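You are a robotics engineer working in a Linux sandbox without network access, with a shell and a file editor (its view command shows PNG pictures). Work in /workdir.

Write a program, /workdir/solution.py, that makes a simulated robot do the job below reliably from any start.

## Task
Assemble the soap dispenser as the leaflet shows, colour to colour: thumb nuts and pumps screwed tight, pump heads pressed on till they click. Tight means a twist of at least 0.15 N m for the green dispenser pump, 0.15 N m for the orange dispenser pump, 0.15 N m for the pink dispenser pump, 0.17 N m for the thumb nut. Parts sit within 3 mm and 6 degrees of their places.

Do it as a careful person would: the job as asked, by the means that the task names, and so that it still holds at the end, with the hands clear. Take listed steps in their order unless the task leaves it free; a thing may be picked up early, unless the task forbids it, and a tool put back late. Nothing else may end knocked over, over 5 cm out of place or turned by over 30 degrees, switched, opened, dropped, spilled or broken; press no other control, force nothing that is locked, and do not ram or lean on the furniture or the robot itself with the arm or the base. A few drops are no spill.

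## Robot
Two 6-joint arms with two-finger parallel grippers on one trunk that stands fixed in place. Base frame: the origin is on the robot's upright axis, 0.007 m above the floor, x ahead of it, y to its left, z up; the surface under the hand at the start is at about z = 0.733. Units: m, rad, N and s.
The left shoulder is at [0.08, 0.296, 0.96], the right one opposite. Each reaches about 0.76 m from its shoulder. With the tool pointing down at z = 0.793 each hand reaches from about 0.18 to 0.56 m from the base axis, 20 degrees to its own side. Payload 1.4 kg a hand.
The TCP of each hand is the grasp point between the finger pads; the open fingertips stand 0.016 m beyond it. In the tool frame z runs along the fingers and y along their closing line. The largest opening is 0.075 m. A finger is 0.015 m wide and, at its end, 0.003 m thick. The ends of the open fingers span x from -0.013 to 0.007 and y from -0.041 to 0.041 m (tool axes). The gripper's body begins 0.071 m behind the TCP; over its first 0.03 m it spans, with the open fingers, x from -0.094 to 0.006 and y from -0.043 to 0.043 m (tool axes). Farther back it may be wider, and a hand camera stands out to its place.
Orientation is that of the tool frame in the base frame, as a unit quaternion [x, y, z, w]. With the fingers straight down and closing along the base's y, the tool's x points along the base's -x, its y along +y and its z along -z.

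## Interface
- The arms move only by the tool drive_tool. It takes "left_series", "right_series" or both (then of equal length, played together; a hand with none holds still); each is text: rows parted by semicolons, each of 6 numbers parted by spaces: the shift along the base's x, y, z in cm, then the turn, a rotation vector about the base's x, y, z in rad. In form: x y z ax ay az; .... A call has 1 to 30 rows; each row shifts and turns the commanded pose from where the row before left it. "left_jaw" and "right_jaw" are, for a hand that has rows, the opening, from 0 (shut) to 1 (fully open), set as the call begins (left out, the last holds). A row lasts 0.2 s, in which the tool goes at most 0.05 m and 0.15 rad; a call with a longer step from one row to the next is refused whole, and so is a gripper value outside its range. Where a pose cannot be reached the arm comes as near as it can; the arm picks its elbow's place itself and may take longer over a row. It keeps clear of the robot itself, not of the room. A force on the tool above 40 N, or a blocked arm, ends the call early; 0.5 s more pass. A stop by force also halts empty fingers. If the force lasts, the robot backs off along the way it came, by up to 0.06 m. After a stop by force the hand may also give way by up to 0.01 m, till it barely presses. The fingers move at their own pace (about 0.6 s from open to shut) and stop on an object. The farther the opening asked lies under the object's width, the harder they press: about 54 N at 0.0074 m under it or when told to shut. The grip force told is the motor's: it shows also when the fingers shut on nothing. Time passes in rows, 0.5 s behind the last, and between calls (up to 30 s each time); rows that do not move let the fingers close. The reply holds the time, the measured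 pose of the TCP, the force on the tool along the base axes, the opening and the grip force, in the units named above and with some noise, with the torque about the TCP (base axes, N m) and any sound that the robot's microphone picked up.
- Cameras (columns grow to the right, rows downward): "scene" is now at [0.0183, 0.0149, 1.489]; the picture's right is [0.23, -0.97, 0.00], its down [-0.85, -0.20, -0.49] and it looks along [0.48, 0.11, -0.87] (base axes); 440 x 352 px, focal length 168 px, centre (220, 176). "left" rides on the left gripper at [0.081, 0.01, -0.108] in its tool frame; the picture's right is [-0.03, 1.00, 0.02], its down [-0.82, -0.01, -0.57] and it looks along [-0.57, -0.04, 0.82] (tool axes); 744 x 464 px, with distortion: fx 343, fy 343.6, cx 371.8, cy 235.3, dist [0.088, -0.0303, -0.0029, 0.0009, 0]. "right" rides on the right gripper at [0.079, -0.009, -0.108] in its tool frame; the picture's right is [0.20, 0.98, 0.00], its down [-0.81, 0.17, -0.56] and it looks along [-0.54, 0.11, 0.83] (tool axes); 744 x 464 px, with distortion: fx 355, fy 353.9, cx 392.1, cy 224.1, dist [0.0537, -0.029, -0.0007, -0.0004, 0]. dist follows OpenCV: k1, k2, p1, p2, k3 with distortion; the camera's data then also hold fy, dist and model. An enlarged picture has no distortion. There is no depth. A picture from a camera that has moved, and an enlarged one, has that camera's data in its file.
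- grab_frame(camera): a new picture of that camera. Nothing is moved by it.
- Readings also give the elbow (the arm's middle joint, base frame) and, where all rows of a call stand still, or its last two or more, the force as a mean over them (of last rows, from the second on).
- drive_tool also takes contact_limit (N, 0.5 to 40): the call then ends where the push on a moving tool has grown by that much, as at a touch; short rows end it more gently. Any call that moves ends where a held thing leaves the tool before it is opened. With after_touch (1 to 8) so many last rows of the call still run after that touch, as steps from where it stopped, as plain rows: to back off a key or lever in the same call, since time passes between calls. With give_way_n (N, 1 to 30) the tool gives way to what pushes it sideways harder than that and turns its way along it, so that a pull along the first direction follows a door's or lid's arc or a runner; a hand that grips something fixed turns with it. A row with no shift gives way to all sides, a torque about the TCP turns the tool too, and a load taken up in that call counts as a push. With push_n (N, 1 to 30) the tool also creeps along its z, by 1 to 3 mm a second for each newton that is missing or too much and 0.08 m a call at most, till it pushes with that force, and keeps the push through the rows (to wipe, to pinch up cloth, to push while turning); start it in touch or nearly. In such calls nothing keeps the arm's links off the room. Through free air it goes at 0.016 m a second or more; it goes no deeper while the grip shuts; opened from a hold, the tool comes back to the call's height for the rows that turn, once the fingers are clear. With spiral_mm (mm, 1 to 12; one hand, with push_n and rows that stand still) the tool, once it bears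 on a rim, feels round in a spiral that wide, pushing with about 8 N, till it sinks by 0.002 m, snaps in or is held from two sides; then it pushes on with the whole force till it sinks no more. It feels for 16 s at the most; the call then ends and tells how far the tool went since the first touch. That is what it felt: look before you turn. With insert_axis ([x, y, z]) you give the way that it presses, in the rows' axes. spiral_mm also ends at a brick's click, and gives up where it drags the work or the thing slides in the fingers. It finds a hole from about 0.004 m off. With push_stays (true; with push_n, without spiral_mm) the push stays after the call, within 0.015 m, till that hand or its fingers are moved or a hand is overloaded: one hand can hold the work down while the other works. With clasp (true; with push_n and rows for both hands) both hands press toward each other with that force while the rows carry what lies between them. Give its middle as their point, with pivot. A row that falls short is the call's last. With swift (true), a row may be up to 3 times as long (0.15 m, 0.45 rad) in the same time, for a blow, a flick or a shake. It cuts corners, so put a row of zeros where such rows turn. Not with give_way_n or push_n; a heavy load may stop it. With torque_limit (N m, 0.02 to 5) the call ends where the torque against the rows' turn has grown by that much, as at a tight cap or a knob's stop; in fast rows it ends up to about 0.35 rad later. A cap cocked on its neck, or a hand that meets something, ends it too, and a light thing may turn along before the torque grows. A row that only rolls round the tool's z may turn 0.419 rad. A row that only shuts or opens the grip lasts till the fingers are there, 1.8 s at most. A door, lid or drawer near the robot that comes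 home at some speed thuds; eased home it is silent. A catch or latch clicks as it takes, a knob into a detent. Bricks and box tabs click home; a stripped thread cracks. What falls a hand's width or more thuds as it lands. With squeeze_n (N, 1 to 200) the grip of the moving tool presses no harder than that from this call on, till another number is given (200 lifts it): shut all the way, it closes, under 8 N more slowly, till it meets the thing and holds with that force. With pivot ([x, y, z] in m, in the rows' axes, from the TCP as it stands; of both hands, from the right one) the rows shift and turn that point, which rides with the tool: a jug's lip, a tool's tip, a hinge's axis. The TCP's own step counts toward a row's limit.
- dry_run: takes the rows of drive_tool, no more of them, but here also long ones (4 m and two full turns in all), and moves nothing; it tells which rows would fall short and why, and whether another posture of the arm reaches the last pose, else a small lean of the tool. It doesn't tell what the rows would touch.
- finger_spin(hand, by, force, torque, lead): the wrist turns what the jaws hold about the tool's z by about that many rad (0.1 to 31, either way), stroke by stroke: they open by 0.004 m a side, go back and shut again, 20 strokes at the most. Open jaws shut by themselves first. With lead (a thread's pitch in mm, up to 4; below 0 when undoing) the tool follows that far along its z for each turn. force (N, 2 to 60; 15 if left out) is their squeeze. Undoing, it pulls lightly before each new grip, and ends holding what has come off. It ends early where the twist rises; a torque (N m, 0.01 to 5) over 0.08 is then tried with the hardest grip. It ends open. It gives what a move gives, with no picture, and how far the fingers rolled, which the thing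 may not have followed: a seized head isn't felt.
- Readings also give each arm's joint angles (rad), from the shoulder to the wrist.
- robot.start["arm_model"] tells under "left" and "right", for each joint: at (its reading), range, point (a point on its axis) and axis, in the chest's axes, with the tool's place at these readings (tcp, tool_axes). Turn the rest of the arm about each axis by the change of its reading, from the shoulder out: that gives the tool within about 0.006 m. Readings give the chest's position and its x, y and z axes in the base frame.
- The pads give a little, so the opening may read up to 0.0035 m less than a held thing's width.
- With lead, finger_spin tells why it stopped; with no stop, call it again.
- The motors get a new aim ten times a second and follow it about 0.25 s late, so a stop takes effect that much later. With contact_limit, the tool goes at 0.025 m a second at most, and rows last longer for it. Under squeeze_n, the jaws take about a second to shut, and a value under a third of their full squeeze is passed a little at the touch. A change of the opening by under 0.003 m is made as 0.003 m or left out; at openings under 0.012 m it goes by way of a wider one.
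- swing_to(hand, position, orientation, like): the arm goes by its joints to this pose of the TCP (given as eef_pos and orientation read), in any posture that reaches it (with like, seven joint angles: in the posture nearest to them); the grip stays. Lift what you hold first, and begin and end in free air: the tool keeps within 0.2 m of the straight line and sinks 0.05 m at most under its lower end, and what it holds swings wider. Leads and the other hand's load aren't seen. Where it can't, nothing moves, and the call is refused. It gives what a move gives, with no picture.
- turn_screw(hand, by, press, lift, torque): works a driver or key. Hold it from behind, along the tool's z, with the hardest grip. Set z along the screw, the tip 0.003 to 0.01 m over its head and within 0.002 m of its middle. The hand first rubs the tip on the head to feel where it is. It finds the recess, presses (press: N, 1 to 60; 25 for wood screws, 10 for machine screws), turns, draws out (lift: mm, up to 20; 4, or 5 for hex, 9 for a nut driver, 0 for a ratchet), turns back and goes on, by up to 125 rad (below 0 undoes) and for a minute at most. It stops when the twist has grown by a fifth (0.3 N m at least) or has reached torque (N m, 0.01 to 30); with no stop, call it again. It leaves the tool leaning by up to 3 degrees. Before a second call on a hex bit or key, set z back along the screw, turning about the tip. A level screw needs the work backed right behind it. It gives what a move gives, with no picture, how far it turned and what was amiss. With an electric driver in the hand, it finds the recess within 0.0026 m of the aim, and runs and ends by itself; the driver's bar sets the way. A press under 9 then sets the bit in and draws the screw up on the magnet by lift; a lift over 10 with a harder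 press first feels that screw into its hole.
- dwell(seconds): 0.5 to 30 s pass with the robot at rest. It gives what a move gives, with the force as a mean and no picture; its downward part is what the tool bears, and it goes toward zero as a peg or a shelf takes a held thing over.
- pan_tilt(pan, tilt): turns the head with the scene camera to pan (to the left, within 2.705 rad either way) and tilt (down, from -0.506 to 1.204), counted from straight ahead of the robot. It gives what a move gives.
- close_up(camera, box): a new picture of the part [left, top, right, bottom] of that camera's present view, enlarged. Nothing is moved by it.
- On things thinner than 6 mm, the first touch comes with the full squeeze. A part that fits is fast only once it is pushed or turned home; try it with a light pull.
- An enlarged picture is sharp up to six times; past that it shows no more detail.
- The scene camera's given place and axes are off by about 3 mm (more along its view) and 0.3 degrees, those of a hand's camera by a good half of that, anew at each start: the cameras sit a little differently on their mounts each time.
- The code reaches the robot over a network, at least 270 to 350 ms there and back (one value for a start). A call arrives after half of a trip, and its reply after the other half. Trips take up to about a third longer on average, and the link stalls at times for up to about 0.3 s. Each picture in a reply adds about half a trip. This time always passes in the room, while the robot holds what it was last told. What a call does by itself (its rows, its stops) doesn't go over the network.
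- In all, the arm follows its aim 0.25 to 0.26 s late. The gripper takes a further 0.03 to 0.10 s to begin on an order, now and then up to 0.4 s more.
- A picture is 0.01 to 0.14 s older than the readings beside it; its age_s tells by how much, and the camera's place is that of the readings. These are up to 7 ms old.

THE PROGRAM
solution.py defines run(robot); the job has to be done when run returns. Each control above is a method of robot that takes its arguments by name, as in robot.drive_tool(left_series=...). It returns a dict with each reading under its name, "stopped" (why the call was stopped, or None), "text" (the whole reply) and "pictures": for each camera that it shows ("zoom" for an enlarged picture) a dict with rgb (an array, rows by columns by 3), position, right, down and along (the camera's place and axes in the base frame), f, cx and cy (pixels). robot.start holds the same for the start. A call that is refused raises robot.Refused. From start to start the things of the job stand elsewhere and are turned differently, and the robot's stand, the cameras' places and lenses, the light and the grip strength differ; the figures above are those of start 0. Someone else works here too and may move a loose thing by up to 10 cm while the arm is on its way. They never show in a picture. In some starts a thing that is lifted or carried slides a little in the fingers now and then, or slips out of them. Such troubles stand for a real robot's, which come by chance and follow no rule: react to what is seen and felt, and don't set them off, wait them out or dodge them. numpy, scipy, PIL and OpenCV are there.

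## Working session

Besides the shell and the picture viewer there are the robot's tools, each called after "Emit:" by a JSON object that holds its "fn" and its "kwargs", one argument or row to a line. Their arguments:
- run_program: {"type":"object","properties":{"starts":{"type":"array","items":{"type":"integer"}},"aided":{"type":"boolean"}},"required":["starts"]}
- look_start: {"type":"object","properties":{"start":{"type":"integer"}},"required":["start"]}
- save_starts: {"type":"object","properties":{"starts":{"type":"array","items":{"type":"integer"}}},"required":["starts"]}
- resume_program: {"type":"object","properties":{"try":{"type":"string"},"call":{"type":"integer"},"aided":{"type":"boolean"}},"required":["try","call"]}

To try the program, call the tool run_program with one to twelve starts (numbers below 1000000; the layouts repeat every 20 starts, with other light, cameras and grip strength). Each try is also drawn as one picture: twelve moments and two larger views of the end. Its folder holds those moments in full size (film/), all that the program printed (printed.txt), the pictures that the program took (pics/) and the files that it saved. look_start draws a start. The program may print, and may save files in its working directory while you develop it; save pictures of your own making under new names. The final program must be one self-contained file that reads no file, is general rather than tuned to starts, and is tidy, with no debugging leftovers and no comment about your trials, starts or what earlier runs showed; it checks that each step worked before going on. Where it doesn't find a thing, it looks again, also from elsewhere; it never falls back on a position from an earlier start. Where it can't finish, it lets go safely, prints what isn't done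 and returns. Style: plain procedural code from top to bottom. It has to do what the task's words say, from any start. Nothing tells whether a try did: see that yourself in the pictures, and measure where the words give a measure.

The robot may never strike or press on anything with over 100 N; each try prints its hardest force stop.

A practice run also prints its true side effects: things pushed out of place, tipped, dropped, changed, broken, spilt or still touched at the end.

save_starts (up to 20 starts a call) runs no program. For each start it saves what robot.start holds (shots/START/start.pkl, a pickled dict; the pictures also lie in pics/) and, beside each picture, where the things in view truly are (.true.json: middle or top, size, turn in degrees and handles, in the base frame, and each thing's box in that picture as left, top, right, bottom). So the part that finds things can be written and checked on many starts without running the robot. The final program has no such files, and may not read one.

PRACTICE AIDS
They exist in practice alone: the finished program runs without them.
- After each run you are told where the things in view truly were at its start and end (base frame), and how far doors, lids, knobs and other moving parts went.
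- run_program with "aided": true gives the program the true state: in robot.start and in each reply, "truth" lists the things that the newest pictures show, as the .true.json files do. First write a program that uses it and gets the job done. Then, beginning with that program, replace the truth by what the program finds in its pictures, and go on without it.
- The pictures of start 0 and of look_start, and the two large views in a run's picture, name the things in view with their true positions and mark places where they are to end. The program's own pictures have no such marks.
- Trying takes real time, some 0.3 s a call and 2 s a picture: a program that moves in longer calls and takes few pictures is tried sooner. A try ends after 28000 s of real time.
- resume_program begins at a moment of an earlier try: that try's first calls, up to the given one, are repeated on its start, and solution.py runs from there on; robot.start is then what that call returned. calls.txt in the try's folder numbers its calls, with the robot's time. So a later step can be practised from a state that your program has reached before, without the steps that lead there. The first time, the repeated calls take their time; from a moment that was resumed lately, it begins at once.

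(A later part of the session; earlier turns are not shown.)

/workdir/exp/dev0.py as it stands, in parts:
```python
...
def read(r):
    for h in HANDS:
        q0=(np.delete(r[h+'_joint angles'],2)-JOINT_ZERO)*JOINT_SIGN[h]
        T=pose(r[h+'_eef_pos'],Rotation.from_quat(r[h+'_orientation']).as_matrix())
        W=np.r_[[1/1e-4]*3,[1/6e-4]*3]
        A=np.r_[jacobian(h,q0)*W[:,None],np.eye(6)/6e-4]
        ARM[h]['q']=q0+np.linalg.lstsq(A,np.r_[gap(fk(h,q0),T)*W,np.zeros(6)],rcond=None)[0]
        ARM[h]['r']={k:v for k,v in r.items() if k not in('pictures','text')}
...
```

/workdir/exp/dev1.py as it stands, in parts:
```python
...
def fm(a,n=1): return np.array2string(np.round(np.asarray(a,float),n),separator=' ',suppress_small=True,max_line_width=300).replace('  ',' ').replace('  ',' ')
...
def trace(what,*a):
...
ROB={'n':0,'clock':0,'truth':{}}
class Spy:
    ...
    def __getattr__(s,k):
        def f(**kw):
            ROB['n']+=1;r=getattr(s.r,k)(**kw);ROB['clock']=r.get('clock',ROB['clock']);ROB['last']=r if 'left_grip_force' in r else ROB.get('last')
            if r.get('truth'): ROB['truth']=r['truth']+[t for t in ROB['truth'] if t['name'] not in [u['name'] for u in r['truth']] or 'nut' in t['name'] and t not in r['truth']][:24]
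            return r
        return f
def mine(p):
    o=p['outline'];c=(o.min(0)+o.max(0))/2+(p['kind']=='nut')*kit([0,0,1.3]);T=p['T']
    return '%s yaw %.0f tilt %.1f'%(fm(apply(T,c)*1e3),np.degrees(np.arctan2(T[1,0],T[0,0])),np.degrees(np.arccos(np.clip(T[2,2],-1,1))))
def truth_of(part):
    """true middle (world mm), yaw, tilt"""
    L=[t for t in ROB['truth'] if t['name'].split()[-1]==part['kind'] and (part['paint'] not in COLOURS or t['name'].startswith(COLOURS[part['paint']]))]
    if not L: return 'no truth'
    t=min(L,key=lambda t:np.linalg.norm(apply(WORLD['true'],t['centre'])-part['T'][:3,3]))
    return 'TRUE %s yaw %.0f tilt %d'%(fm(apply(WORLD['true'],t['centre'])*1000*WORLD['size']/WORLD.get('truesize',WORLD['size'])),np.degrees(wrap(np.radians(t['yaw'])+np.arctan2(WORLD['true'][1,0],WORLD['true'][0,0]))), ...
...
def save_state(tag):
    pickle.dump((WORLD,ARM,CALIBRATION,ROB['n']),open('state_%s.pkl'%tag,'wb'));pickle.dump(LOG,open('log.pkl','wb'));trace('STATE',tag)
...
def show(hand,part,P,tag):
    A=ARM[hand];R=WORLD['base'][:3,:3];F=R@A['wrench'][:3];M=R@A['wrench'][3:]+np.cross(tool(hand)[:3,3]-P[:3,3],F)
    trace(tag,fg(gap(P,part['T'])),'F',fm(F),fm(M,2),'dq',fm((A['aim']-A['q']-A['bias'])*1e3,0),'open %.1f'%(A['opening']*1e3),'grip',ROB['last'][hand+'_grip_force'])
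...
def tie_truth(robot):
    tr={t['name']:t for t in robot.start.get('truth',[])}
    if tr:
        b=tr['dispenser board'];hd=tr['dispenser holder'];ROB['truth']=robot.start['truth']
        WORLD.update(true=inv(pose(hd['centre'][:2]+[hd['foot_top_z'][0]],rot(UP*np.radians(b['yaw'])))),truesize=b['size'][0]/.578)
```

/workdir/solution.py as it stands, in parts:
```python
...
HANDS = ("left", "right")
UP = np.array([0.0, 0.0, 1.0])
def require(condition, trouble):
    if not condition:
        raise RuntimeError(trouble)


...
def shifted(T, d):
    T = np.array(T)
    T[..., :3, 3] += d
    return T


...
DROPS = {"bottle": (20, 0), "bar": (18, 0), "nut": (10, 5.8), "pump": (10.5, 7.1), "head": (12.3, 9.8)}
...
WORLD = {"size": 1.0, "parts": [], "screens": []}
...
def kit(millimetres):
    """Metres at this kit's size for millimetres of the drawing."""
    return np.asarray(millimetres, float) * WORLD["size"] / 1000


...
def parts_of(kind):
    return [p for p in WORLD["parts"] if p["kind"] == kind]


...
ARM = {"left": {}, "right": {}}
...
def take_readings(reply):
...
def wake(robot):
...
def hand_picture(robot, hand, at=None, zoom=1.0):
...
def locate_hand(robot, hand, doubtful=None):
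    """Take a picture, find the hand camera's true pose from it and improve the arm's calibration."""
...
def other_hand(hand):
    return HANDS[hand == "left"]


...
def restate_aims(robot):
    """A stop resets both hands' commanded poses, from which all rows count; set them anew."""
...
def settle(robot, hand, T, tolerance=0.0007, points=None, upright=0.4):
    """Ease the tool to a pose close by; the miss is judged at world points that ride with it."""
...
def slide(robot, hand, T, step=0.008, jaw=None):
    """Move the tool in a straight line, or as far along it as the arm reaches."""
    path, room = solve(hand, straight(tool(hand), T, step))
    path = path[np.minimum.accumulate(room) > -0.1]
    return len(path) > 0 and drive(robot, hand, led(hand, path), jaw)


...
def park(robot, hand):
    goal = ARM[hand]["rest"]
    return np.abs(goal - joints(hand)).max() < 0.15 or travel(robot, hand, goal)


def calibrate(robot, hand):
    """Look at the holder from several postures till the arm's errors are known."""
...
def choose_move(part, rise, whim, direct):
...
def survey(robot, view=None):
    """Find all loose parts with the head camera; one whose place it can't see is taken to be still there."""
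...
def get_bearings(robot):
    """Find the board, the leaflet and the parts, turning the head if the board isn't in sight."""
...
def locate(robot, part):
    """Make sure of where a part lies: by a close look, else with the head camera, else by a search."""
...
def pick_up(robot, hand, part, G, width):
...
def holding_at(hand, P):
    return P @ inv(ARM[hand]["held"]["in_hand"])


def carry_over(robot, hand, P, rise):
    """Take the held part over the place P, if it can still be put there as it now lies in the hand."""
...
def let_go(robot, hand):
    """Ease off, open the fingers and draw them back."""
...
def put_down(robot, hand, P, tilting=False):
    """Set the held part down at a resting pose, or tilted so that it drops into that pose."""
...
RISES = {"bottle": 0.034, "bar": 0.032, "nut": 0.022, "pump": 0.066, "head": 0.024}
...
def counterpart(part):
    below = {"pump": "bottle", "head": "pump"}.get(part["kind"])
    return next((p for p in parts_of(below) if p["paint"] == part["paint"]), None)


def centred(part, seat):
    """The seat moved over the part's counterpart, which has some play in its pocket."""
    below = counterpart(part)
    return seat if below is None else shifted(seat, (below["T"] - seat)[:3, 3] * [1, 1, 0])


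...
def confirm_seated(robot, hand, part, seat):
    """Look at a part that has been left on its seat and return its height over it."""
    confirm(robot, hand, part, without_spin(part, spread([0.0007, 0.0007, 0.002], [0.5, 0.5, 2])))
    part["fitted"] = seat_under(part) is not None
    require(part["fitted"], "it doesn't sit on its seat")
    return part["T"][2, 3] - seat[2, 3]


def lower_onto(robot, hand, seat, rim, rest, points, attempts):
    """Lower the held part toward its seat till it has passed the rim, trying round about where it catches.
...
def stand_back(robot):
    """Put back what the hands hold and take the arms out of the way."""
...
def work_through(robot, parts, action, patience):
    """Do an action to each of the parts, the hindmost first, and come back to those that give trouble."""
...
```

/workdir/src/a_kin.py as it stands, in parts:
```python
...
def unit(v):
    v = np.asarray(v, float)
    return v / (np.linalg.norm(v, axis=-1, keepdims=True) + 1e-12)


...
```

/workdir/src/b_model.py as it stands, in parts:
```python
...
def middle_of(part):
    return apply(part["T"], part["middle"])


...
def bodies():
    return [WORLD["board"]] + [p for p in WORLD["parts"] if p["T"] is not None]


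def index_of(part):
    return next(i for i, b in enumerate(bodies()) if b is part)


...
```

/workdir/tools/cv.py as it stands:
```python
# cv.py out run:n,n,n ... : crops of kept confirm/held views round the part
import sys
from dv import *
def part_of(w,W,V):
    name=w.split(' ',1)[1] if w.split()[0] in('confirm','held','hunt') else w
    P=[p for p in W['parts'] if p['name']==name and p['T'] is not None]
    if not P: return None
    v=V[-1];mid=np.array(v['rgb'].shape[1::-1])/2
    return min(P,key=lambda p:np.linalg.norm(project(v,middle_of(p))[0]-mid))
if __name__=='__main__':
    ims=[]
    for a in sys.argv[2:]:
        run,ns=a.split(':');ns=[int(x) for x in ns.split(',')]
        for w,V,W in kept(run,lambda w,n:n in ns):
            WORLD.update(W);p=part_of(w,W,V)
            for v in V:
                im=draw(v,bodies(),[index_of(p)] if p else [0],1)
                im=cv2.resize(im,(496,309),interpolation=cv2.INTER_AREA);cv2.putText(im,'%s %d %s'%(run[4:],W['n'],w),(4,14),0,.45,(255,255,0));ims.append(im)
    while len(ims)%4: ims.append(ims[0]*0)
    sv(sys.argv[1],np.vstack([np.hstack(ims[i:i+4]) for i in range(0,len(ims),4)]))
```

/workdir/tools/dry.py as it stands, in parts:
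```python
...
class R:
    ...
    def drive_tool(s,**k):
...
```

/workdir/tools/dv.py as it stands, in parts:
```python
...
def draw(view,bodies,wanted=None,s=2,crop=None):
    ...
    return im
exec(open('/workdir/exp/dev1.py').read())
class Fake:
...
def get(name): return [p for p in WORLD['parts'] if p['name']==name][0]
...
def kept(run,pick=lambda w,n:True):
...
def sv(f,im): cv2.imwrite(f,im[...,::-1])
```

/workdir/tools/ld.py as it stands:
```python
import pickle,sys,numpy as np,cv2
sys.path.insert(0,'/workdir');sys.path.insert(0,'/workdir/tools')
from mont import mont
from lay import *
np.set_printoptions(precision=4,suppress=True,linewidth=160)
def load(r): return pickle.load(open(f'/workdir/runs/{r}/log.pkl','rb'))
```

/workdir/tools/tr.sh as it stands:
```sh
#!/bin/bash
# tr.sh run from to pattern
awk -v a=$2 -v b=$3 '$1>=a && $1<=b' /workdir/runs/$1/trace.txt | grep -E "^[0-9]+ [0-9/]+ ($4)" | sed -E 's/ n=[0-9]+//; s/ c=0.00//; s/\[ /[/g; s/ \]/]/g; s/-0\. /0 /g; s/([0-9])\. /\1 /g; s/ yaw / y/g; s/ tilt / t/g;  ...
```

```bash
cd /workdir; python3 - <<'E'
import re
s=open('exp/dev1.py').read()
old=s[s.index("            if r.get('truth'): ROB['truth']="):].split('\n')[0]
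new="""            if r.get('truth'):
                new=r['truth'];nn=[t for t in new if 'nut' in t['name']];on=[t for t in ROB['truth'] if 'nut' in t['name']]
                if len(nn)==1 and len(on)==2: on=[max(on,key=lambda t:np.linalg.norm(np.subtract(t['centre'],nn[0]['centre'])) if not any(a['held'] is not None and a['held']['kind']=='nut' for a in ARM.values()) else -t.get('stamp',0)*t.get('moving',0))]
                elif len(nn)==2: on=[]
                for t in nn: t['stamp']=ROB['n'];t['moving']=all(t['centre']!=u['centre'] for u in ROB['truth']) or any(t['centre']==u['centre'] and u.get('moving') for u in ROB['truth'])
                ROB['truth']=new+on+[t for t in ROB['truth'] if t['name'] not in [u['name'] for u in new] and 'nut' not in t['name']]"""
s=s.replace(old,new);open('exp/dev1.py','w').write(s)
E
cat > exp/e9.py <<'E'

def spiral(robot,hand,force,mm):
    arm=ARM[hand];t0=ROB['clock']
    try:
        reply=robot.drive_tool(**{hand+"_series":"0 0 0 0 0 0"},push_n=force,spiral_mm=mm,insert_axis=[0,0,-1])
    except robot.Refused as r:
        trace('refused',r);return
    take_readings(reply);trace('drive',hand,reply);trace('spiral took',ROB['clock']-t0)
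def trials(robot,part,offsets,last=None):
    for _ in range(3):
        require(locate(robot,part),'not found')
        hand,G,width,seat,is_seat=choose_move(part,RISES[part['kind']],0,True)
        trace("do", part["name"], hand, is_seat, "lean", np.degrees(np.arctan2(-G[2, 0], -G[2, 2])))
        pick_up(robot,hand,part,G,width)
        if is_seat: break
        put_down(robot,hand,seat)
    kind,(rim,rest)=part['kind'],kit(DROPS[part['kind']])
    carry_over(robot,hand,seat,RISES[kind])
    if kind=='pump': lower_onto(robot, hand, seat, kit(52), kit(20), kit([[0, 0, -43]]), range(8))
    H=part['in_hand']
    for i,(dx,dy,mm,f) in enumerate(offsets):
        above=shifted(centred(part,seat),np.r_[dx,dy,0]/1000+(rim+0.004)*UP)
        slide(robot,hand,holding_at(hand,shifted(part['T'],(above[2,3]+.002-part['T'][2,3])*UP)),0.004)
        slide(robot,hand,holding_at(hand,above),0.004)
        settle(robot,hand,holding_at(hand,above),points=above[None,:3,3],upright=0.2)
        locate_hand(robot,hand,part);b=counterpart(part)
        trace('BEFORE',kind,dx,dy,mm,f,mine(part),truth_of(part),truth_of(b) if b else fm(seat[:3,3]*1e3))
        spiral(robot,hand,f,mm);show(hand,part,seat,'spiral')
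        hand_picture(robot,hand);trace('AFTER',mine(part),truth_of(part),truth_of(b) if b else '')
        ARM[hand]['aim']=ARM[hand]['q']+ARM[hand]['bias'];restate_aims(robot);show(hand,part,seat,'eased')
    part['T']=part['last']=shifted(centred(part,seat),rest*UP);let_go(robot,hand)
    try: confirm_seated(robot,hand,part,seat)
    except RuntimeError as e: trace('TROUBLE',e)
def run(robot):
    robot=Spy(robot);tie_truth(robot);wake(robot)
    get_bearings(robot)
    for hand in reversed(HANDS):
        park(robot,other_hand(hand));calibrate(robot,hand)
    O=[(0,0,5,8),(2.5,0,5,8),(0,-3,5,8),(-3,3,7,8),(2,2,5,4),(-2,0,3,8),(0,0,5,8)]
    def attempt(f):
        try: f()
        except (RuntimeError,robot.Refused) as e: trace('TROUBLE',e);stand_back(robot);survey(robot)
    nut=min(parts_of('nut'),key=lambda p:p['T'] is None)
    attempt(lambda:trials(robot,nut,O))
    paint=WORLD['order'][1];get=lambda k:next(p for p in parts_of(k) if p['paint']==paint)
    work_through(robot,[get('bottle')],fit_part,3);save_state('b')
    attempt(lambda:trials(robot,get('pump'),O))
    work_through(robot,[get('pump')],fit_part,3);save_state('p')
    attempt(lambda:trials(robot,get('head'),O[:6]+[(0,0,5,26)]))
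    stand_back(robot)
E
cat src/*.py exp/dev1.py exp/e9.py > solution.py; python3 -c "import ast;ast.parse(open('solution.py').read())"
```

```text
(no output)
```

Emit:
{"fn": "run_program", "kwargs": {
  "starts": [112,103,107,116],
  "aided": true
}}

```text
start 112: the program ran to its end; ended at 977 s after 468 calls; force stops 0; side effects: sd head1 was dropped, not set down; picture: runs/020_start112/film.png
truly, at the start (base frame, m): green dispenser bottle middle [0.348, 0.407, 0.81], turned -72.0 degrees; orange dispenser bottle middle [0.278, 0.335, 0.81], turned 54.0 degrees; pink dispenser bottle middle [0.22, 0.273, 0.81], turned -120.0 degrees; lock bar middle [0.445, 0.093, 0.776], turned 138.0 degrees; green dispenser pump middle [0.58, -0.071, 0.81], turned -39.0 degrees; green pump head middle [0.288, 0.099, 0.77], turned 58.0 degrees; orange dispenser pump middle [0.683, 0.056, 0.81], turned -46.0 degrees; orange pump head middle [0.388, 0.031, 0.77], turned -77.0 degrees; pink dispenser pump middle [0.631, -0.008, 0.81], turned 2.0 degrees; pink pump head middle [0.215, 0.167, 0.77], turned 86.0 degrees; thumb nut middle [0.46, -0.052, 0.767], turned 138.0 degrees; thumb nut middle [0.504, -0.05, 0.767], turned 153.0 degrees; dispenser holder middle [0.493, 0.178, 0.811], turned -39.0 degrees; dispenser board middle [0.457, 0.134, 0.78], turned -39.0 degrees; yellow t-shirt middle [0.26, 0.579, 0.774], its own corners (two of the hem, then the upper outer ends) [[0.207, 0.542, 0.748], [0.292, 0.509, 0.748], [0.332, 0.515, 0.747], [0.169, 0.597, 0.747]], the middle of its top edge [0.34, 0.643, 0.748], 20% lying open
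truly, at the end (base frame, m): green dispenser bottle middle [0.349, 0.407, 0.81], turned -72.0 degrees; orange dispenser bottle middle [0.519, 0.157, 0.81], turned -40.0 degrees; pink dispenser bottle middle [0.221, 0.273, 0.81], turned -120.0 degrees; lock bar middle [0.446, 0.093, 0.776], turned 138.0 degrees; green dispenser pump middle [0.58, -0.071, 0.81], turned -39.0 degrees; green pump head middle [0.288, 0.099, 0.77], turned 58.0 degrees; orange dispenser pump middle [0.545, 0.136, 0.803], turned -135.0 degrees; orange pump head middle [0.57, 0.105, 0.795], turned 146.0 degrees; pink dispenser pump middle [0.632, -0.008, 0.81], turned 2.0 degrees; pink pump head middle [0.216, 0.167, 0.77], turned 86.0 degrees; thumb nut middle [0.4, 0.256, 0.867], turned 152.0 degrees; thumb nut middle [0.505, -0.05, 0.767], turned 153.0 degrees; yellow t-shirt middle [0.26, 0.579, 0.774], its own corners (two of the hem, then the upper outer ends) [[0.207, 0.542, 0.748], [0.292, 0.509, 0.748], [0.332, 0.515, 0.747], [0.169, 0.597, 0.747]], the middle of its top edge [0.34, 0.643, 0.748], 20% lying open
truly, parts that move: lock of locker twenty-six turns from 0 (shut) to 90 (open) degrees: 66.3 at the start, 66.3 to 66.3 on the way, 66.3 at the end

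start 103: the program ran to its end; ended at 950 s after 445 calls; force stops 0; side effects: none; picture: runs/020_start103/film.png
truly, at the start (base frame, m): green dispenser bottle middle [0.278, 0.14, 0.807], turned -50.0 degrees; orange dispenser bottle middle [0.358, 0.333, 0.807], turned 39.0 degrees; pink dispenser bottle middle [0.332, 0.091, 0.807], turned 24.0 degrees; lock bar middle [0.447, 0.052, 0.773], turned 123.0 degrees; green dispenser pump middle [0.625, -0.069, 0.807], turned -103.0 degrees; green pump head middle [0.424, 0.284, 0.768], turned -106.0 degrees; orange dispenser pump middle [0.684, -0.016, 0.807], turned -15.0 degrees; orange pump head middle [0.425, -0.061, 0.768], turned 70.0 degrees; pink dispenser pump middle [0.565, -0.123, 0.807], turned 137.0 degrees; pink pump head middle [0.498, 0.249, 0.768], turned 116.0 degrees; thumb nut middle [0.332, 0.048, 0.765], turned 20.0 degrees; thumb nut middle [0.642, 0.091, 0.765], turned 41.0 degrees; dispenser board middle [0.478, 0.094, 0.778], turned -48.0 degrees; dispenser holder middle [0.519, 0.131, 0.808], turned -48.0 degrees
truly, at the end (base frame, m): green dispenser bottle middle [0.279, 0.14, 0.807], turned -50.0 degrees; orange dispenser bottle middle [0.52, 0.13, 0.811], turned -48.0 degrees; pink dispenser bottle middle [0.332, 0.092, 0.807], turned 23.0 degrees; lock bar middle [0.447, 0.052, 0.773], turned 123.0 degrees; green dispenser pump middle [0.625, -0.069, 0.807], turned -103.0 degrees; green pump head middle [0.425, 0.285, 0.768], turned -106.0 degrees; orange dispenser pump middle [0.52, 0.13, 0.844], turned 5.0 degrees; orange pump head middle [0.513, 0.124, 0.883], turned -47.0 degrees; pink dispenser pump middle [0.566, -0.123, 0.807], turned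 137.0 degrees; pink pump head middle [0.554, 0.265, 0.757], turned 45.0 degrees; thumb nut middle [0.521, 0.247, 0.765], turned 23.0 degrees; thumb nut middle [0.643, 0.091, 0.765], turned 41.0 degrees; yellow t-shirt middle [0.352, 0.564, 0.772], its own corners (two of the hem, then the upper outer ends) [[0.293, 0.536, 0.746], [0.372, 0.49, 0.746], [0.413, 0.49, 0.745], [0.264, 0.596, 0.745]], the middle of its top edge [0.44, 0.615, 0.746], 20% lying open

start 107: the program crashed; ended at 1048 s after 467 calls; force stops 0; side effects: sd head1 is still touched; picture: runs/020_start107/film.png
truly, at the start (base frame, m): green dispenser bottle middle [0.519, 0.16, 0.797], turned 104.0 degrees; orange dispenser bottle middle [0.35, 0.206, 0.797], turned 102.0 degrees; pink dispenser bottle middle [0.275, 0.184, 0.797], turned -17.0 degrees; lock bar middle [0.471, -0.016, 0.763], turned 138.0 degrees; green dispenser pump middle [0.709, -0.091, 0.797], turned 171.0 degrees; green pump head middle [0.332, -0.028, 0.757], turned 11.0 degrees; orange dispenser pump middle [0.595, -0.208, 0.797], turned -121.0 degrees; orange pump head middle [0.354, 0.255, 0.757], turned 97.0 degrees; pink dispenser pump middle [0.652, -0.15, 0.797], turned -97.0 degrees; pink pump head middle [0.604, 0.086, 0.757], turned -145.0 degrees; thumb nut middle [0.433, -0.106, 0.755], turned 86.0 degrees; thumb nut middle [0.481, -0.159, 0.755], turned 71.0 degrees; dispenser holder middle [0.531, 0.047, 0.799], turned -44.0 degrees; dispenser board middle [0.491, 0.007, 0.767], turned -44.0 degrees; yellow t-shirt middle [0.334, 0.468, 0.761], its own corners (two of the hem, then the upper outer ends) [[0.278, 0.435, 0.735], [0.36, 0.395, 0.735], [0.401, 0.398, 0.734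], [0.245, 0.494, 0.734]], the middle of its top edge [0.419, 0.524, 0.735], 20% lying open; dispenser leaflet middle [0.655, 0.311, 0.866], turned -35.0 degrees
truly, at the end (base frame, m): green dispenser bottle middle [0.519, 0.16, 0.797], turned 104.0 degrees; orange dispenser bottle middle [0.513, 0.026, 0.79], turned 135.0 degrees; pink dispenser bottle middle [0.275, 0.184, 0.797], turned -17.0 degrees; lock bar middle [0.464, -0.024, 0.763], turned 136.0 degrees; green dispenser pump middle [0.709, -0.091, 0.797], turned 171.0 degrees; green pump head middle [0.333, -0.028, 0.757], turned 11.0 degrees; orange dispenser pump middle [0.543, 0.056, 0.79], turned -45.0 degrees; orange pump head middle [0.522, 0.043, 0.898], turned -44.0 degrees; pink dispenser pump middle [0.652, -0.15, 0.797], turned -97.0 degrees; pink pump head middle [0.604, 0.086, 0.757], turned -145.0 degrees; thumb nut middle [0.474, 0.153, 0.757], turned 117.0 degrees; thumb nut middle [0.481, -0.159, 0.755], turned 71.0 degrees; dispenser holder middle [0.53, 0.047, 0.799], turned -44.0 degrees; dispenser board middle [0.492, 0.007, 0.767], turned -44.0 degrees; dispenser leaflet middle [0.655, 0.311, 0.866], turned -35.0 degrees
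truly, parts that move: lock of locker twenty-six turns from 0 (shut) to 90 (open) degrees: 59.4 at the start, 59.4 to 59.4 on the way, 59.4 at the end
Trouble with the orange pump: it isn't to be found
Trouble with the orange pump: it isn't to be found
Trouble with the orange pump: it isn't to be found
Traceback (most recent call last):
  File "solution.py", line 2274, in run
    attempt(lambda:trials(robot,get('head'),O[:6]+[(0,0,5,26)]))
    ~~~~~~~^^^^^^^^^^^^^^^^^^^^^^^^^^^^^^^^^^^^^^^^^^^^^^^^^^^^^
  File "solution.py", line 2266, in attempt
    try: f()
         ~^^
  File "solution.py", line 2274, in <lambda>
    attempt(lambda:trials(robot,get('head'),O[:6]+[(0,0,5,26)]))
                   ~~~~~~^^^^^^^^^^^^^^^^^^^^^^^^^^^^^^^^^^^^^^
  File "solution.py", line 2247, in trials
    above=shifted(centred(part,seat),np.r_[dx,dy,0]/1000+(rim+0.004)*UP)
                  ~~~~~~~^^^^^^^^^^^
  File "solution.py", line 1897, in centred
    return seat if below is None else shifted(seat, (below["T"] - seat)[:3, 3] * [1, 1, 0])
                                                     ~~~~~~~~~~~^~~~~~
TypeError: unsupported operand type(s) for -: 'NoneType' and 'float'

start 116: the program crashed; ended at 975 s after 426 calls; force stops 0; side effects: sd head1 is still touched; sd pump1 was turned back after it was tightened; picture: runs/020_start116/film.png
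truly, at the start (base frame, m): green dispenser bottle middle [0.312, 0.282, 0.807], turned 84.0 degrees; orange dispenser bottle middle [0.434, 0.359, 0.807], turned 86.0 degrees; pink dispenser bottle middle [0.632, 0.121, 0.807], turned 159.0 degrees; lock bar middle [0.475, 0.049, 0.775], turned -43.0 degrees; green dispenser pump middle [0.566, -0.132, 0.807], turned -50.0 degrees; green pump head middle [0.294, 0.07, 0.757], turned 161.0 degrees; orange pump head middle [0.27, 0.207, 0.77], turned 145.0 degrees; pink dispenser pump middle [0.625, -0.083, 0.807], turned 149.0 degrees; pink pump head middle [0.47, 0.297, 0.77], turned 149.0 degrees; thumb nut middle [0.432, -0.049, 0.767], turned 4.0 degrees; thumb nut middle [0.598, -0.053, 0.767], turned 154.0 degrees; dispenser holder middle [0.529, 0.112, 0.808], turned -50.0 degrees; dispenser board middle [0.489, 0.078, 0.779], turned -50.0 degrees; yellow t-shirt middle [0.377, 0.552, 0.775], its own corners (two of the hem, then the upper outer ends) [[0.317, 0.525, 0.749], [0.396, 0.477, 0.749], [0.436, 0.476, 0.748], [0.291, 0.587, 0.748]], the middle of its top edge [0.467, 0.6, 0.749], 20% lying open
truly, at the end (base frame, m): green dispenser bottle middle [0.312, 0.282, 0.807], turned 84.0 degrees; orange dispenser bottle middle [0.62, 0.094, 0.783], turned 40.0 degrees; pink dispenser bottle middle [0.673, 0.15, 0.784], turned 135.0 degrees; lock bar middle [0.475, 0.049, 0.775], turned -43.0 degrees; green dispenser pump middle [0.566, -0.132, 0.807], turned -50.0 degrees; green pump head middle [0.294, 0.07, 0.757], turned 161.0 degrees; orange dispenser pump middle [0.647, 0.064, 0.783], turned 41.0 degrees; orange pump head middle [0.521, 0.108, 0.907], turned -50.0 degrees; pink dispenser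 pump middle [0.625, -0.082, 0.807], turned 149.0 degrees; pink pump head middle [0.462, 0.313, 0.77], turned 153.0 degrees; thumb nut middle [0.48, 0.291, 0.767], turned 37.0 degrees; thumb nut middle [0.598, -0.052, 0.767], turned 154.0 degrees; dispenser holder middle [0.529, 0.113, 0.808], turned -50.0 degrees; dispenser board middle [0.489, 0.079, 0.779], turned -50.0 degrees; dispenser leaflet middle [0.758, 0.232, 0.88], turned -43.0 degrees
truly, parts that move: lock of locker twenty-six turns from 0 (shut) to 90 (open) degrees: 20.6 at the start, 20.6 to 20.6 on the way, 20.6 at the end; third right guest lockers door turns from 0 (shut) to 105 (open) degrees: 0 at the start, 0 to 0 on the way, 0 at the end
Trouble with the orange pump: no hand gets at it
Trouble with the orange pump: no hand gets at it
Trouble with the orange pump: it isn't to be found
Traceback (most recent call last):
  File "solution.py", line 2274, in run
    attempt(lambda:trials(robot,get('head'),O[:6]+[(0,0,5,26)]))
    ~~~~~~~^^^^^^^^^^^^^^^^^^^^^^^^^^^^^^^^^^^^^^^^^^^^^^^^^^^^^
  File "solution.py", line 2266, in attempt
    try: f()
         ~^^
  File "solution.py", line 2274, in <lambda>
    attempt(lambda:trials(robot,get('head'),O[:6]+[(0,0,5,26)]))
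                   ~~~~~~^^^^^^^^^^^^^^^^^^^^^^^^^^^^^^^^^^^^^^
  File "solution.py", line 2247, in trials
    above=shifted(centred(part,seat),np.r_[dx,dy,0]/1000+(rim+0.004)*UP)
                  ~~~~~~~^^^^^^^^^^^
  File "solution.py", line 1897, in centred
    return seat if below is None else shifted(seat, (below["T"] - seat)[:3, 3] * [1, 1, 0])
                                                     ~~~~~~~~~~~^~~~~~
TypeError: unsupported operand type(s) for -: 'NoneType' and 'float'
```

```bash
cd /workdir; for s in 112 103; do echo == $s; tools/tr.sh 020_start$s 0 999 'do|TROUBLE|BEFORE|AFTER|SAID|spiral took|refused' 330 | grep -v "torque grew" | sed -E 's/ y-?[0-9]+ t/ t/g' | head -64; done
```

```text
== 112
34 do nut left True lean -40.
56 BEFORE nut 0 0 5 8 [-123.6 0 117.6] t0.1 TRUE [-123.2 -0.6 117.2] t1 [-123.1 0 94.1]
57 SAID the left tool went since the first touch: [-0.003, -0.0033, -0.0039]
57 spiral took 19.1
58 AFTER [-122.2 -3.5 105.8] t8.1 TRUE [-122.6 -1.4 108.1] t1 
71 BEFORE nut 2.5 0 5 8 [-123 -1.2 114.3] t1.3 TRUE [-122.5 0.1 113.2] t1 [-123.1 0 94.1]
72 SAID the left tool went since the first touch: [0.0046, 0.005, -0.0031]
72 spiral took 20.
73 AFTER [-122.7 16.8 107.8] t11.8 TRUE [-121.5 16.3 111.2] t8 
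86 BEFORE nut 0 -3 5 8 [-125.2 -5.4 114.9] t1.4 TRUE [-126.5 -4.5 114.2] t2 [-123.1 0 94.1]
87 SAID the left tool went since the first touch: [0.0025, 0.0033, -0.0005]
87 spiral took 19.
88 AFTER [-126.2 5.1 109.1] t9.8 TRUE [-126.2 4.7 113.2] t3 
99 BEFORE nut -3 3 7 8 [-125.8 2.6 116.] t0.3 TRUE [-127.2 2.7 115.2] t4 [-123.1 0 94.1]
100 SAID the left tool went since the first touch: [0.0032, 0.0044, -0.0008]
100 spiral took 19.2
101 AFTER [-127.8 13.7 109.4] t12.4 TRUE [-128.2 13.5 113.2] t6 
114 BEFORE nut 2 2 5 4 [-122.2 1.3 115.2] t1.1 TRUE [-123.1 0.8 115.2] t10 [-123.1 0 94.1]
115 SAID the left tool went since the first touch: [-0.006, -0.0078, -0.0026]
115 spiral took 20.1
116 AFTER [-119.6 -6.2 105.5] t6.3 TRUE [-122.1 -3.5 109.1] t2 
129 BEFORE nut -2 0 3 8 [-125.3 -2.2 115.1] t1.8 TRUE [-127.6 -1.5 115.2] t2 [-123.1 0 94.1]
130 SAID the left tool went since the first touch: [0.0003, 0.0001, -0.0004]
130 spiral took 18.8
131 AFTER [-121.9 1.6 108.9] t7.9 TRUE [-124.3 2.4 112.2] t1 
144 BEFORE nut 0 0 5 8 [-125.4 -1.4 116.4] t1.4 TRUE [-128.9 0 116.2] t2 [-123.1 0 94.1]
145 SAID the left tool went since the first touch: [0.0021, 0.002, -0.0002]
145 spiral took 19.
146 AFTER [-122.9 6.1 108.8] t9.9 TRUE [-125.5 5.4 112.2] t2 
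162 do orange bottle left True lean 10 [0 0 54.7] t0.0
187 down [-1 -0.5 0.6][0.1 -0.1 -0.1] F [1 0.5 3.8] [-0.15 0.2 -0.02] dq [3 23 8 -15 3 -2.] open 18.7 grip 59.6
193 do orange pump left True lean 60.
225 BEFORE pump 0 0 5 8 [0 0.3 105.4] t0.2 TRUE [-2.8 0.3 107.1] t1 TRUE [-3 -1.1 57.1] t1
226 SAID the left tool went since the first touch: [-0.0012, 0.0026, -0.0027]
226 spiral took 19.6
227 AFTER [11.8 10.6 99.1] t14.0 TRUE [4.8 5.2 104.1] t10 TRUE [-0.6 0.8 59.1] t4
239 BEFORE pump 2.5 0 5 8 [3.2 0.9 105.9] t0.3 TRUE [-3.3 -3.9 109.1] t21 TRUE [-4.7 -3.8 62.1] t3
240 SAID the left tool went since the first touch: [-0.0032, 0.0012, 0.0]
240 spiral took 19.5
241 AFTER [8.4 3.7 97.6] t10.9 TRUE [0.8 0.6 103.1] t11 TRUE [-2.2 -0.5 57.1] t1
254 BEFORE pump 0 -3 5 8 [1.6 -2.3 106.2] t0.4 TRUE [-5 -6.6 109.1] t20 TRUE [-4.7 -3.8 65.1] t5
255 SAID the left tool went since the first touch: [-0.0029, 0.0025, -0.0002]
255 spiral took 19.9
256 AFTER [8.7 2.8 97.7] t11.7 TRUE [2.2 0.5 103.1] t9 TRUE [-1.6 -1.3 57.1] t1
266 BEFORE pump -3 3 7 8 [-2.2 3.1 104.5] t0.2 TRUE [-8.6 -0.5 107.1] t20 TRUE [-6.6 -1.4 61.1] t5
267 SAID the left tool went since the first touch: [-0.002, 0.006, -0.003]
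267 spiral took 19.5
268 AFTER [4.5 11.9 93.8] t11.7 TRUE [-1.3 8 99.1] t6 TRUE [-1.7 3.7 59.1] t6
281 BEFORE pump 2 2 5 4 [3.3 3.2 107.8] t0.6 TRUE [0.3 2.8 110.2] t4 TRUE [-2 0.9 69.1] t4
282 SAID the left tool went since the first touch: [0.0041, -0.0014, -0.002]
282 spiral took 19.3
283 AFTER [8.7 4.9 94.2] t1.9 TRUE [5.4 4.4 97.1] t3 TRUE [3.1 2.5 57.1] t3
293 BEFORE pump -2 0 3 8 [-1.3 -1.2 105.4] t0.5 TRUE [-3 -1.1 107.1] t1 TRUE [-1.6 -1.3 67.1] t1
294 SAID the left tool went since the first touch: [-0.0003, -0.0002, -0.0011]
294 spiral took 19.2
295 AFTER [2.7 -1.4 91.9] t8.4 TRUE [-1.6 -1.3 96.1] t2 TRUE [-0.8 -0.6 56.1] t2
308 BEFORE pump 0 0 5 8 [1.2 0.4 105.8] t0.8 TRUE [-0.8 -0.6 108.1] t1 TRUE [-0.8 -0.6 67.1] t1
309 SAID the left tool went since the first touch: [0.0013, 0.0018, -0.0013]
309 spiral took 19.3
310 AFTER [5.5 6.1 91.] t11.6 TRUE [0.9 2 96.1] t2 TRUE [1.6 1.3 56.1] t2
374 do orange head left True lean 10.
399 BEFORE head 0 0 5 8 [-0.1 -9 144.5] t0.2 TRUE [-0.3 -9.2 145.2] t0 TRUE [1.4 -0.1 89.1] t0
400 SAID the left tool went since the first touch: [-0.0014, 0.0009, -0.0042]
400 spiral took 18.9
== 103
36 do nut left True lean -20.
56 BEFORE nut 0 0 5 8 [-120.2 -0.4 115.6] t0.2 TRUE [-120 -0.6 113.7] t1 [-119.9 0 91.6]
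57 SAID the left tool went since the first touch: [0.0002, 0.0001, -0.0012]
57 spiral took 19.
58 AFTER [-118.3 -0.4 105.1] t5.0 TRUE [-118.7 0.8 105.7] t0 
65 BEFORE nut 2.5 0 5 8 [-116.8 -0.3 114.7] t0.2 TRUE [-115.8 -0.4 112.7] t5 [-119.9 0 91.6]
66 SAID the left tool went since the first touch: [0.0012, 0.0003, -0.0002]
66 spiral took 19.2
67 AFTER [-116.7 5.1 109.] t4.6 TRUE [-116  3.8 109.7] t1 
75 BEFORE nut 0 -3 5 8 [-119.6 -2.9 114.3] t0.1 TRUE [-119.2 -2.7 112.7] t5 [-119.9 0 91.6]
76 SAID the left tool went since the first touch: [0.0011, 0.0004, -0.0005]
76 spiral took 19.3
77 AFTER [-115.5 3.2 109.] t5.2 TRUE [-115.9 2.4 109.7] t1 
84 BEFORE nut -3 3 7 8 [-123.8 2.5 114.1] t0.2 TRUE [-123  2 112.7] t5 [-119.9 0 91.6]
85 SAID the left tool went since the first touch: [0.0025, 0.0053, 0.0001]
85 spiral took 19.1
86 AFTER [-121.3 9.2 109.] t5.1 TRUE [-122 10.6 109.7] t2 
92 BEFORE nut 2 2 5 4 [-117.1 1.8 115.2] t0.3 TRUE [-116.6 1.7 113.7] t6 [-119.9 0 91.6]
93 SAID the left tool went since the first touch: [0.0038, 0.0039, -0.0006]
93 spiral took 18.8
94 AFTER [-114.3 7.3 109.] t3.7 TRUE [-115.6 8.8 109.7] t2 
99 BEFORE nut -2 0 3 8 [-122.2 -0.6 111.4] t0.3 TRUE [-121.4 -0.7 109.7] t6 [-119.9 0 91.6]
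100 SAID the left tool went since the first touch: [0.0, 0.0, -0.001]
100 spiral took 18.9
101 AFTER [-120.9 1.8 104.9] t0.9 TRUE [-120.1 0.8 105.7] t0 
109 BEFORE nut 0 0 5 8 [-119.7 0.2 116.5] t0.2 TRUE [-119.4 0.1 115.7] t1 [-119.9 0 91.6]
110 SAID the left tool went since the first touch: [0.003, 0.0034, 0.0004]
110 spiral took 19.
111 AFTER [-117.7 7.4 109.3] t4.3 TRUE [-117.6 6.5 110.7] t4 
119 TROUBLE it isn't where it was expected
123 do orange bottle left True lean 10 [0 0 53.3] t0.0
146 down [0.1 0.2 0.7][0 0 -0.] F [0.2 -0.8 0.5] [0.04 0.02 -0.01] dq [2 6 25 -25 1 2.] open 18.6 grip 57.
152 do orange pump right True lean 50.
187 BEFORE pump 0 0 5 8 [1 0.1 102.] t0.2 TRUE [1.3 1.5 101.7] t1 TRUE [0 0 53.9] t0
188 SAID the right tool went since the first touch: [0.0006, 0.0006, -0.0026]
188 spiral took 19.
189 AFTER [2.1 6.9 93.9] t8.5 TRUE [1 8.5 98.7] t4 TRUE [0.5 3.6 54.9] t4
198 BEFORE pump 2.5 0 5 8 [1.6 0 101.8] t0.3 TRUE [1.3 1.5 101.7] t4 TRUE [0.7 0.7 53.9] t0
199 SAID the right tool went since the first touch: [0.001, 0.0018, -0.0024]
199 spiral took 19.7
200 AFTER [-0.4 12.8 95.5] t9.4 TRUE [0.7 12.8 98.7] t1 TRUE [1.1 5.7 55.9] t7
213 BEFORE pump 0 -3 5 8 [2.7 5.3 113.3] t2.8 TRUE [2.5 5.8 113.7] t8 TRUE [0.7 -0.7 71.8] t8
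214 SAID the right tool went since the first touch: [0.0016, 0.0027, -0.0163] | stopped in row 1 (right hand): it sank and bears again, or is held from two sides; the commanded pose is now the measured one
214 spiral took 8.6
215 AFTER [3.2 9.7 99.2] t4.6 TRUE [1 8.5 97.7] t7 TRUE [-0.2 4.2 55.9] t7
228 BEFORE pump -3 3 7 8 [2.3 9.7 112.4] t2.1 TRUE [2.4 8.6 112.7] t9 TRUE [-0.1 2.8 71.8] t9
229 SAID the right tool went since the first touch: [0.0013, 0.0015, -0.014] | stopped in row 1 (right hand): it sank and bears again, or is held from two sides; the commanded pose is now the measured one
229 spiral took 4.7
230 AFTER [4.8 12.3 100.5] t2.8 TRUE [2.2 11.4 98.7] t8 TRUE [0.4 5 57.8] t8
241 BEFORE pump 2 2 5 4 [1.1 3.4 103.5] t0.5 TRUE [0.4 5 103.7] t4 TRUE [-0.1 1.4 61.8] t4
242 SAID the right tool went since the first touch: [0.002, 0.0003, 0.0]
242 spiral took 19.2
243 AFTER [3.7 3.1 95.2] t0.9 TRUE [1.9 5 96.7] t4 TRUE [0.6 2.1 54.9] t4
256 BEFORE pump -2 0 3 8 [-0.4 0.7 101.1] t0.1 TRUE [-0.8 2.1 101.7] t2 TRUE [-0.7 0.7 59.8] t2
257 SAID the right tool went since the first touch: [-0.0002, -0.0004, -0.0015]
257 spiral took 19.1
258 AFTER [-1.1 1.9 90.9] t7.1 TRUE [-0.1 2.8 95.7] t1 TRUE [-0.8 2.1 53.9] t1
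271 BEFORE pump 0 0 5 8 [1.8 7.6 110.2] t2.7 TRUE [1.7 7.9 110.7] t6 TRUE [-0.2 4.2 68.8] t6
272 SAID the right tool went since the first touch: [-0.0004, -0.0027, -0.0012]
272 spiral took 20.1
273 AFTER [5.1 5.4 93.] t8.2 TRUE [3.3 5.1 96.7] t4 TRUE [1.9 3.6 54.9] t4
349 do orange head left True lean -20.
375 BEFORE head 0 0 5 8 [0.1 -7.4 141.] t0.4 TRUE [-0.3 -7.8 141.6] t2 TRUE [-1.4 -0.1 86.8] t0
376 SAID the left tool went since the first touch: [-0.0012, 0.0035, -0.0027]
```

```bash
cd /workdir
cat tools/dv.py | head -70; python3 - <<'E'
import json,glob
for s in (0,1,2,3,7,9,12,18):
    L=json.load(open(glob.glob('/workdir/shots/%d/pics/*scene*.true.json'%s)[0]))
    L=L if isinstance(L,list) else L.get('things',L)
    b=[t for t in L if t['name']=='dispenser board'][0];k=b['size'][0]/.578
    print(s,round(k,3),[[round(x*1000/k,1) for x in t['size']] for t in L if 'nut' in t['name']][:1],[[round(x*1000/k,1) for x in t['size']] for t in L if 'head' in t['name']][:1],[[round(x*1000/k,1) for x in t['size']] for t in L if t['name'].endswith('pump')][:1])
E
```

```text
from ld import *
import glob,time
from ortho import trueB
exec(''.join(open(f).read() for f in sorted(glob.glob('/workdir/src/*.py'))))
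def undist(p):
    if 'dist' in p and p.get('dist') is not None and np.any(p['dist']):
        K=np.array([[p['f'],0,p['cx']-.5],[0,p['fy'],p['cy']-.5],[0,0,1]]);K2=K.copy();K2[1,1]=p['f']
        m=cv2.initUndistortRectifyMap(K,np.array(p['dist']),None,K2,p['rgb'].shape[1::-1],cv2.CV_32FC1)
        p=dict(p);p['rgb']=cv2.remap(p['rgb'],*m,cv2.INTER_CUBIC,borderMode=cv2.BORDER_REPLICATE)
    return p
def draw(view,bodies,wanted=None,s=2,crop=None):
    im=cv2.resize((255*(view['rgb']/255.)**.7).astype(np.uint8),None,fx=s,fy=s,interpolation=cv2.INTER_CUBIC)
    e=expected_edges(view,bodies,range(len(bodies)) if wanted is None else wanted,5)
    if len(e['owner']):
        uv=project(view,placed(e,bodies))[0]
        o,w=candidates(*profiles(view,e,uv,6));ok=(w/(1+o**2)**2).max(1)>.08
        for u,k in zip(uv,ok): cv2.circle(im,tuple(np.round(((u+.5)*s-.5)*16).astype(int).tolist()),10,(0,255,255) if k else (255,0,0),-1,cv2.LINE_AA,4)
    if crop is not None:
        u=project(view,crop[0])[0]*s; im=cv2.getRectSubPix(im,(crop[1],crop[1]),(float(round(u[0]))+.5,float(round(u[1]))+.5))
    return im
exec(open('/workdir/exp/dev1.py').read())
class Fake:
    def __init__(s,n): s.start=start(n);s.start['truth']=layout(n%20)
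def fake_world(n):
    WORLD.clear();WORLD.update(size=1.,parts=[],screens=[],order=tuple(COLOURS));GRASPS.clear();r=Fake(n);world_from_truth(r);wake(r);return r
def get(name): return [p for p in WORLD['parts'] if p['name']==name][0]
OUT={}
def kept(run,pick=lambda w,n:True):
    out=[]
    with open(f'/workdir/runs/{run}/views.pkl','rb') as f:
        while True:
            try: w,V,W=pickle.load(f)
            except EOFError: return out
            if not pick(w,W.get('n')): continue
            for v in V:
                if v['rgb'].ndim<3: v.update({k:cv2.imdecode(v[k],-1) for k in('rgb','hidden')})
                v['soft']=softened(v['rgb'])
            WORLD['size']=W['size']
            for p in W['parts']: p.update(outline=OUT.get((p['kind'],W['size'])) if (p['kind'],W['size']) in OUT else OUT.setdefault((p['kind'],W['size']),new_part(p['kind'],p['paint'])['outline']),ruled_out=[])
            if 'leaflet' in W: W['screens']=[dict(T=W['base'],shape=TRUNK),W['leaflet']]
            out.append((w,V,W))
CL=np.array([[0,0,255],[150,110,60],[90,50,20],[40,80,70],[0,0,0],[120,120,120],[200,220,255],[255,255,255],[0,255,0],[255,128,0],[255,100,200]],np.uint8)
def classes(v):
    if 'looks' not in v: sort_pixels(v)
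    im=CL[as_map(v,v['looks']).astype(int)];im[~v['shown']]=60;return im
def gam(im): return (255*(im/255.)**.7).astype(np.uint8)
def sv(f,im): cv2.imwrite(f,im[...,::-1])
0 1.022 [[23.5, 23.5, 15.6]] [[21.5, 39.1, 20.5]] [[30.3, 30.3, 79.2]]
1 0.971 [[23.7, 23.7, 15.5]] [[21.6, 39.2, 20.6]] [[29.9, 29.9, 78.3]]
2 1.024 [[23.4, 23.4, 15.6]] [[21.5, 39.1, 20.5]] [[30.3, 30.3, 79.1]]
3 1.002 [[24.0, 24.0, 16.0]] [[22.0, 38.9, 21.0]] [[29.9, 29.9, 78.9]]
7 1.024 [[23.4, 23.4, 15.6]] [[21.5, 39.1, 20.5]] [[30.3, 30.3, 79.1]]
9 0.998 [[24.0, 24.0, 16.0]] [[22.0, 39.1, 21.0]] [[30.1, 30.1, 79.1]]
12 1.024 [[23.4, 23.4, 15.6]] [[21.5, 39.1, 20.5]] [[30.3, 30.3, 79.1]]
18 0.929 [[23.7, 23.7, 16.1]] [[21.5, 38.7, 20.5]] [[30.1, 30.1, 78.6]]
```

```bash
cd /workdir/tools; cat > /tmp/n.py <<'E'
import sys;sys.path.insert(0,'/workdir/tools')
from cv import *
ims=[]
for run,n in (('019_start112',213),('019_start118',494),('019_start109',405),('019_start105',215)):
    K=kept(run,lambda w,m:w=='held nut' and m>=n and m<n+12)
    w,V,W=K[0];WORLD.update(W);p=part_of(w,W,V);v=V[-1]
    im=draw(v,bodies(),[index_of(p)],3,(middle_of(p),750));ims.append(im[75:675])
    print(run,W['n'],v['f'],np.linalg.norm(v['T'][:3,3]-middle_of(p)),W['size'],W['truesize'],np.degrees(np.arcsin(unit(v['T'][:3,3]-middle_of(p))[2])))
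sv('/tmp/a.png',np.vstack([np.hstack(ims[:2]),np.hstack(ims[2:])]))
E
python3 /tmp/n.py
```

```text
019_start112 213 1049.7 0.14566585055402087 1.0255318029725287 1.0242214532871972 6.449105344156625
019_start118 494 954.1 0.13754630267900378 0.9108792342412182 0.9290657439446368 7.559574091797065
019_start109 408 1048.2 0.1338183801327327 0.98005254359455 0.9982698961937716 7.5612741603209725
019_start105 215 1109.6 0.14725450706379611 0.9904530776129382 0.9982698961937716 8.907277717765634
```

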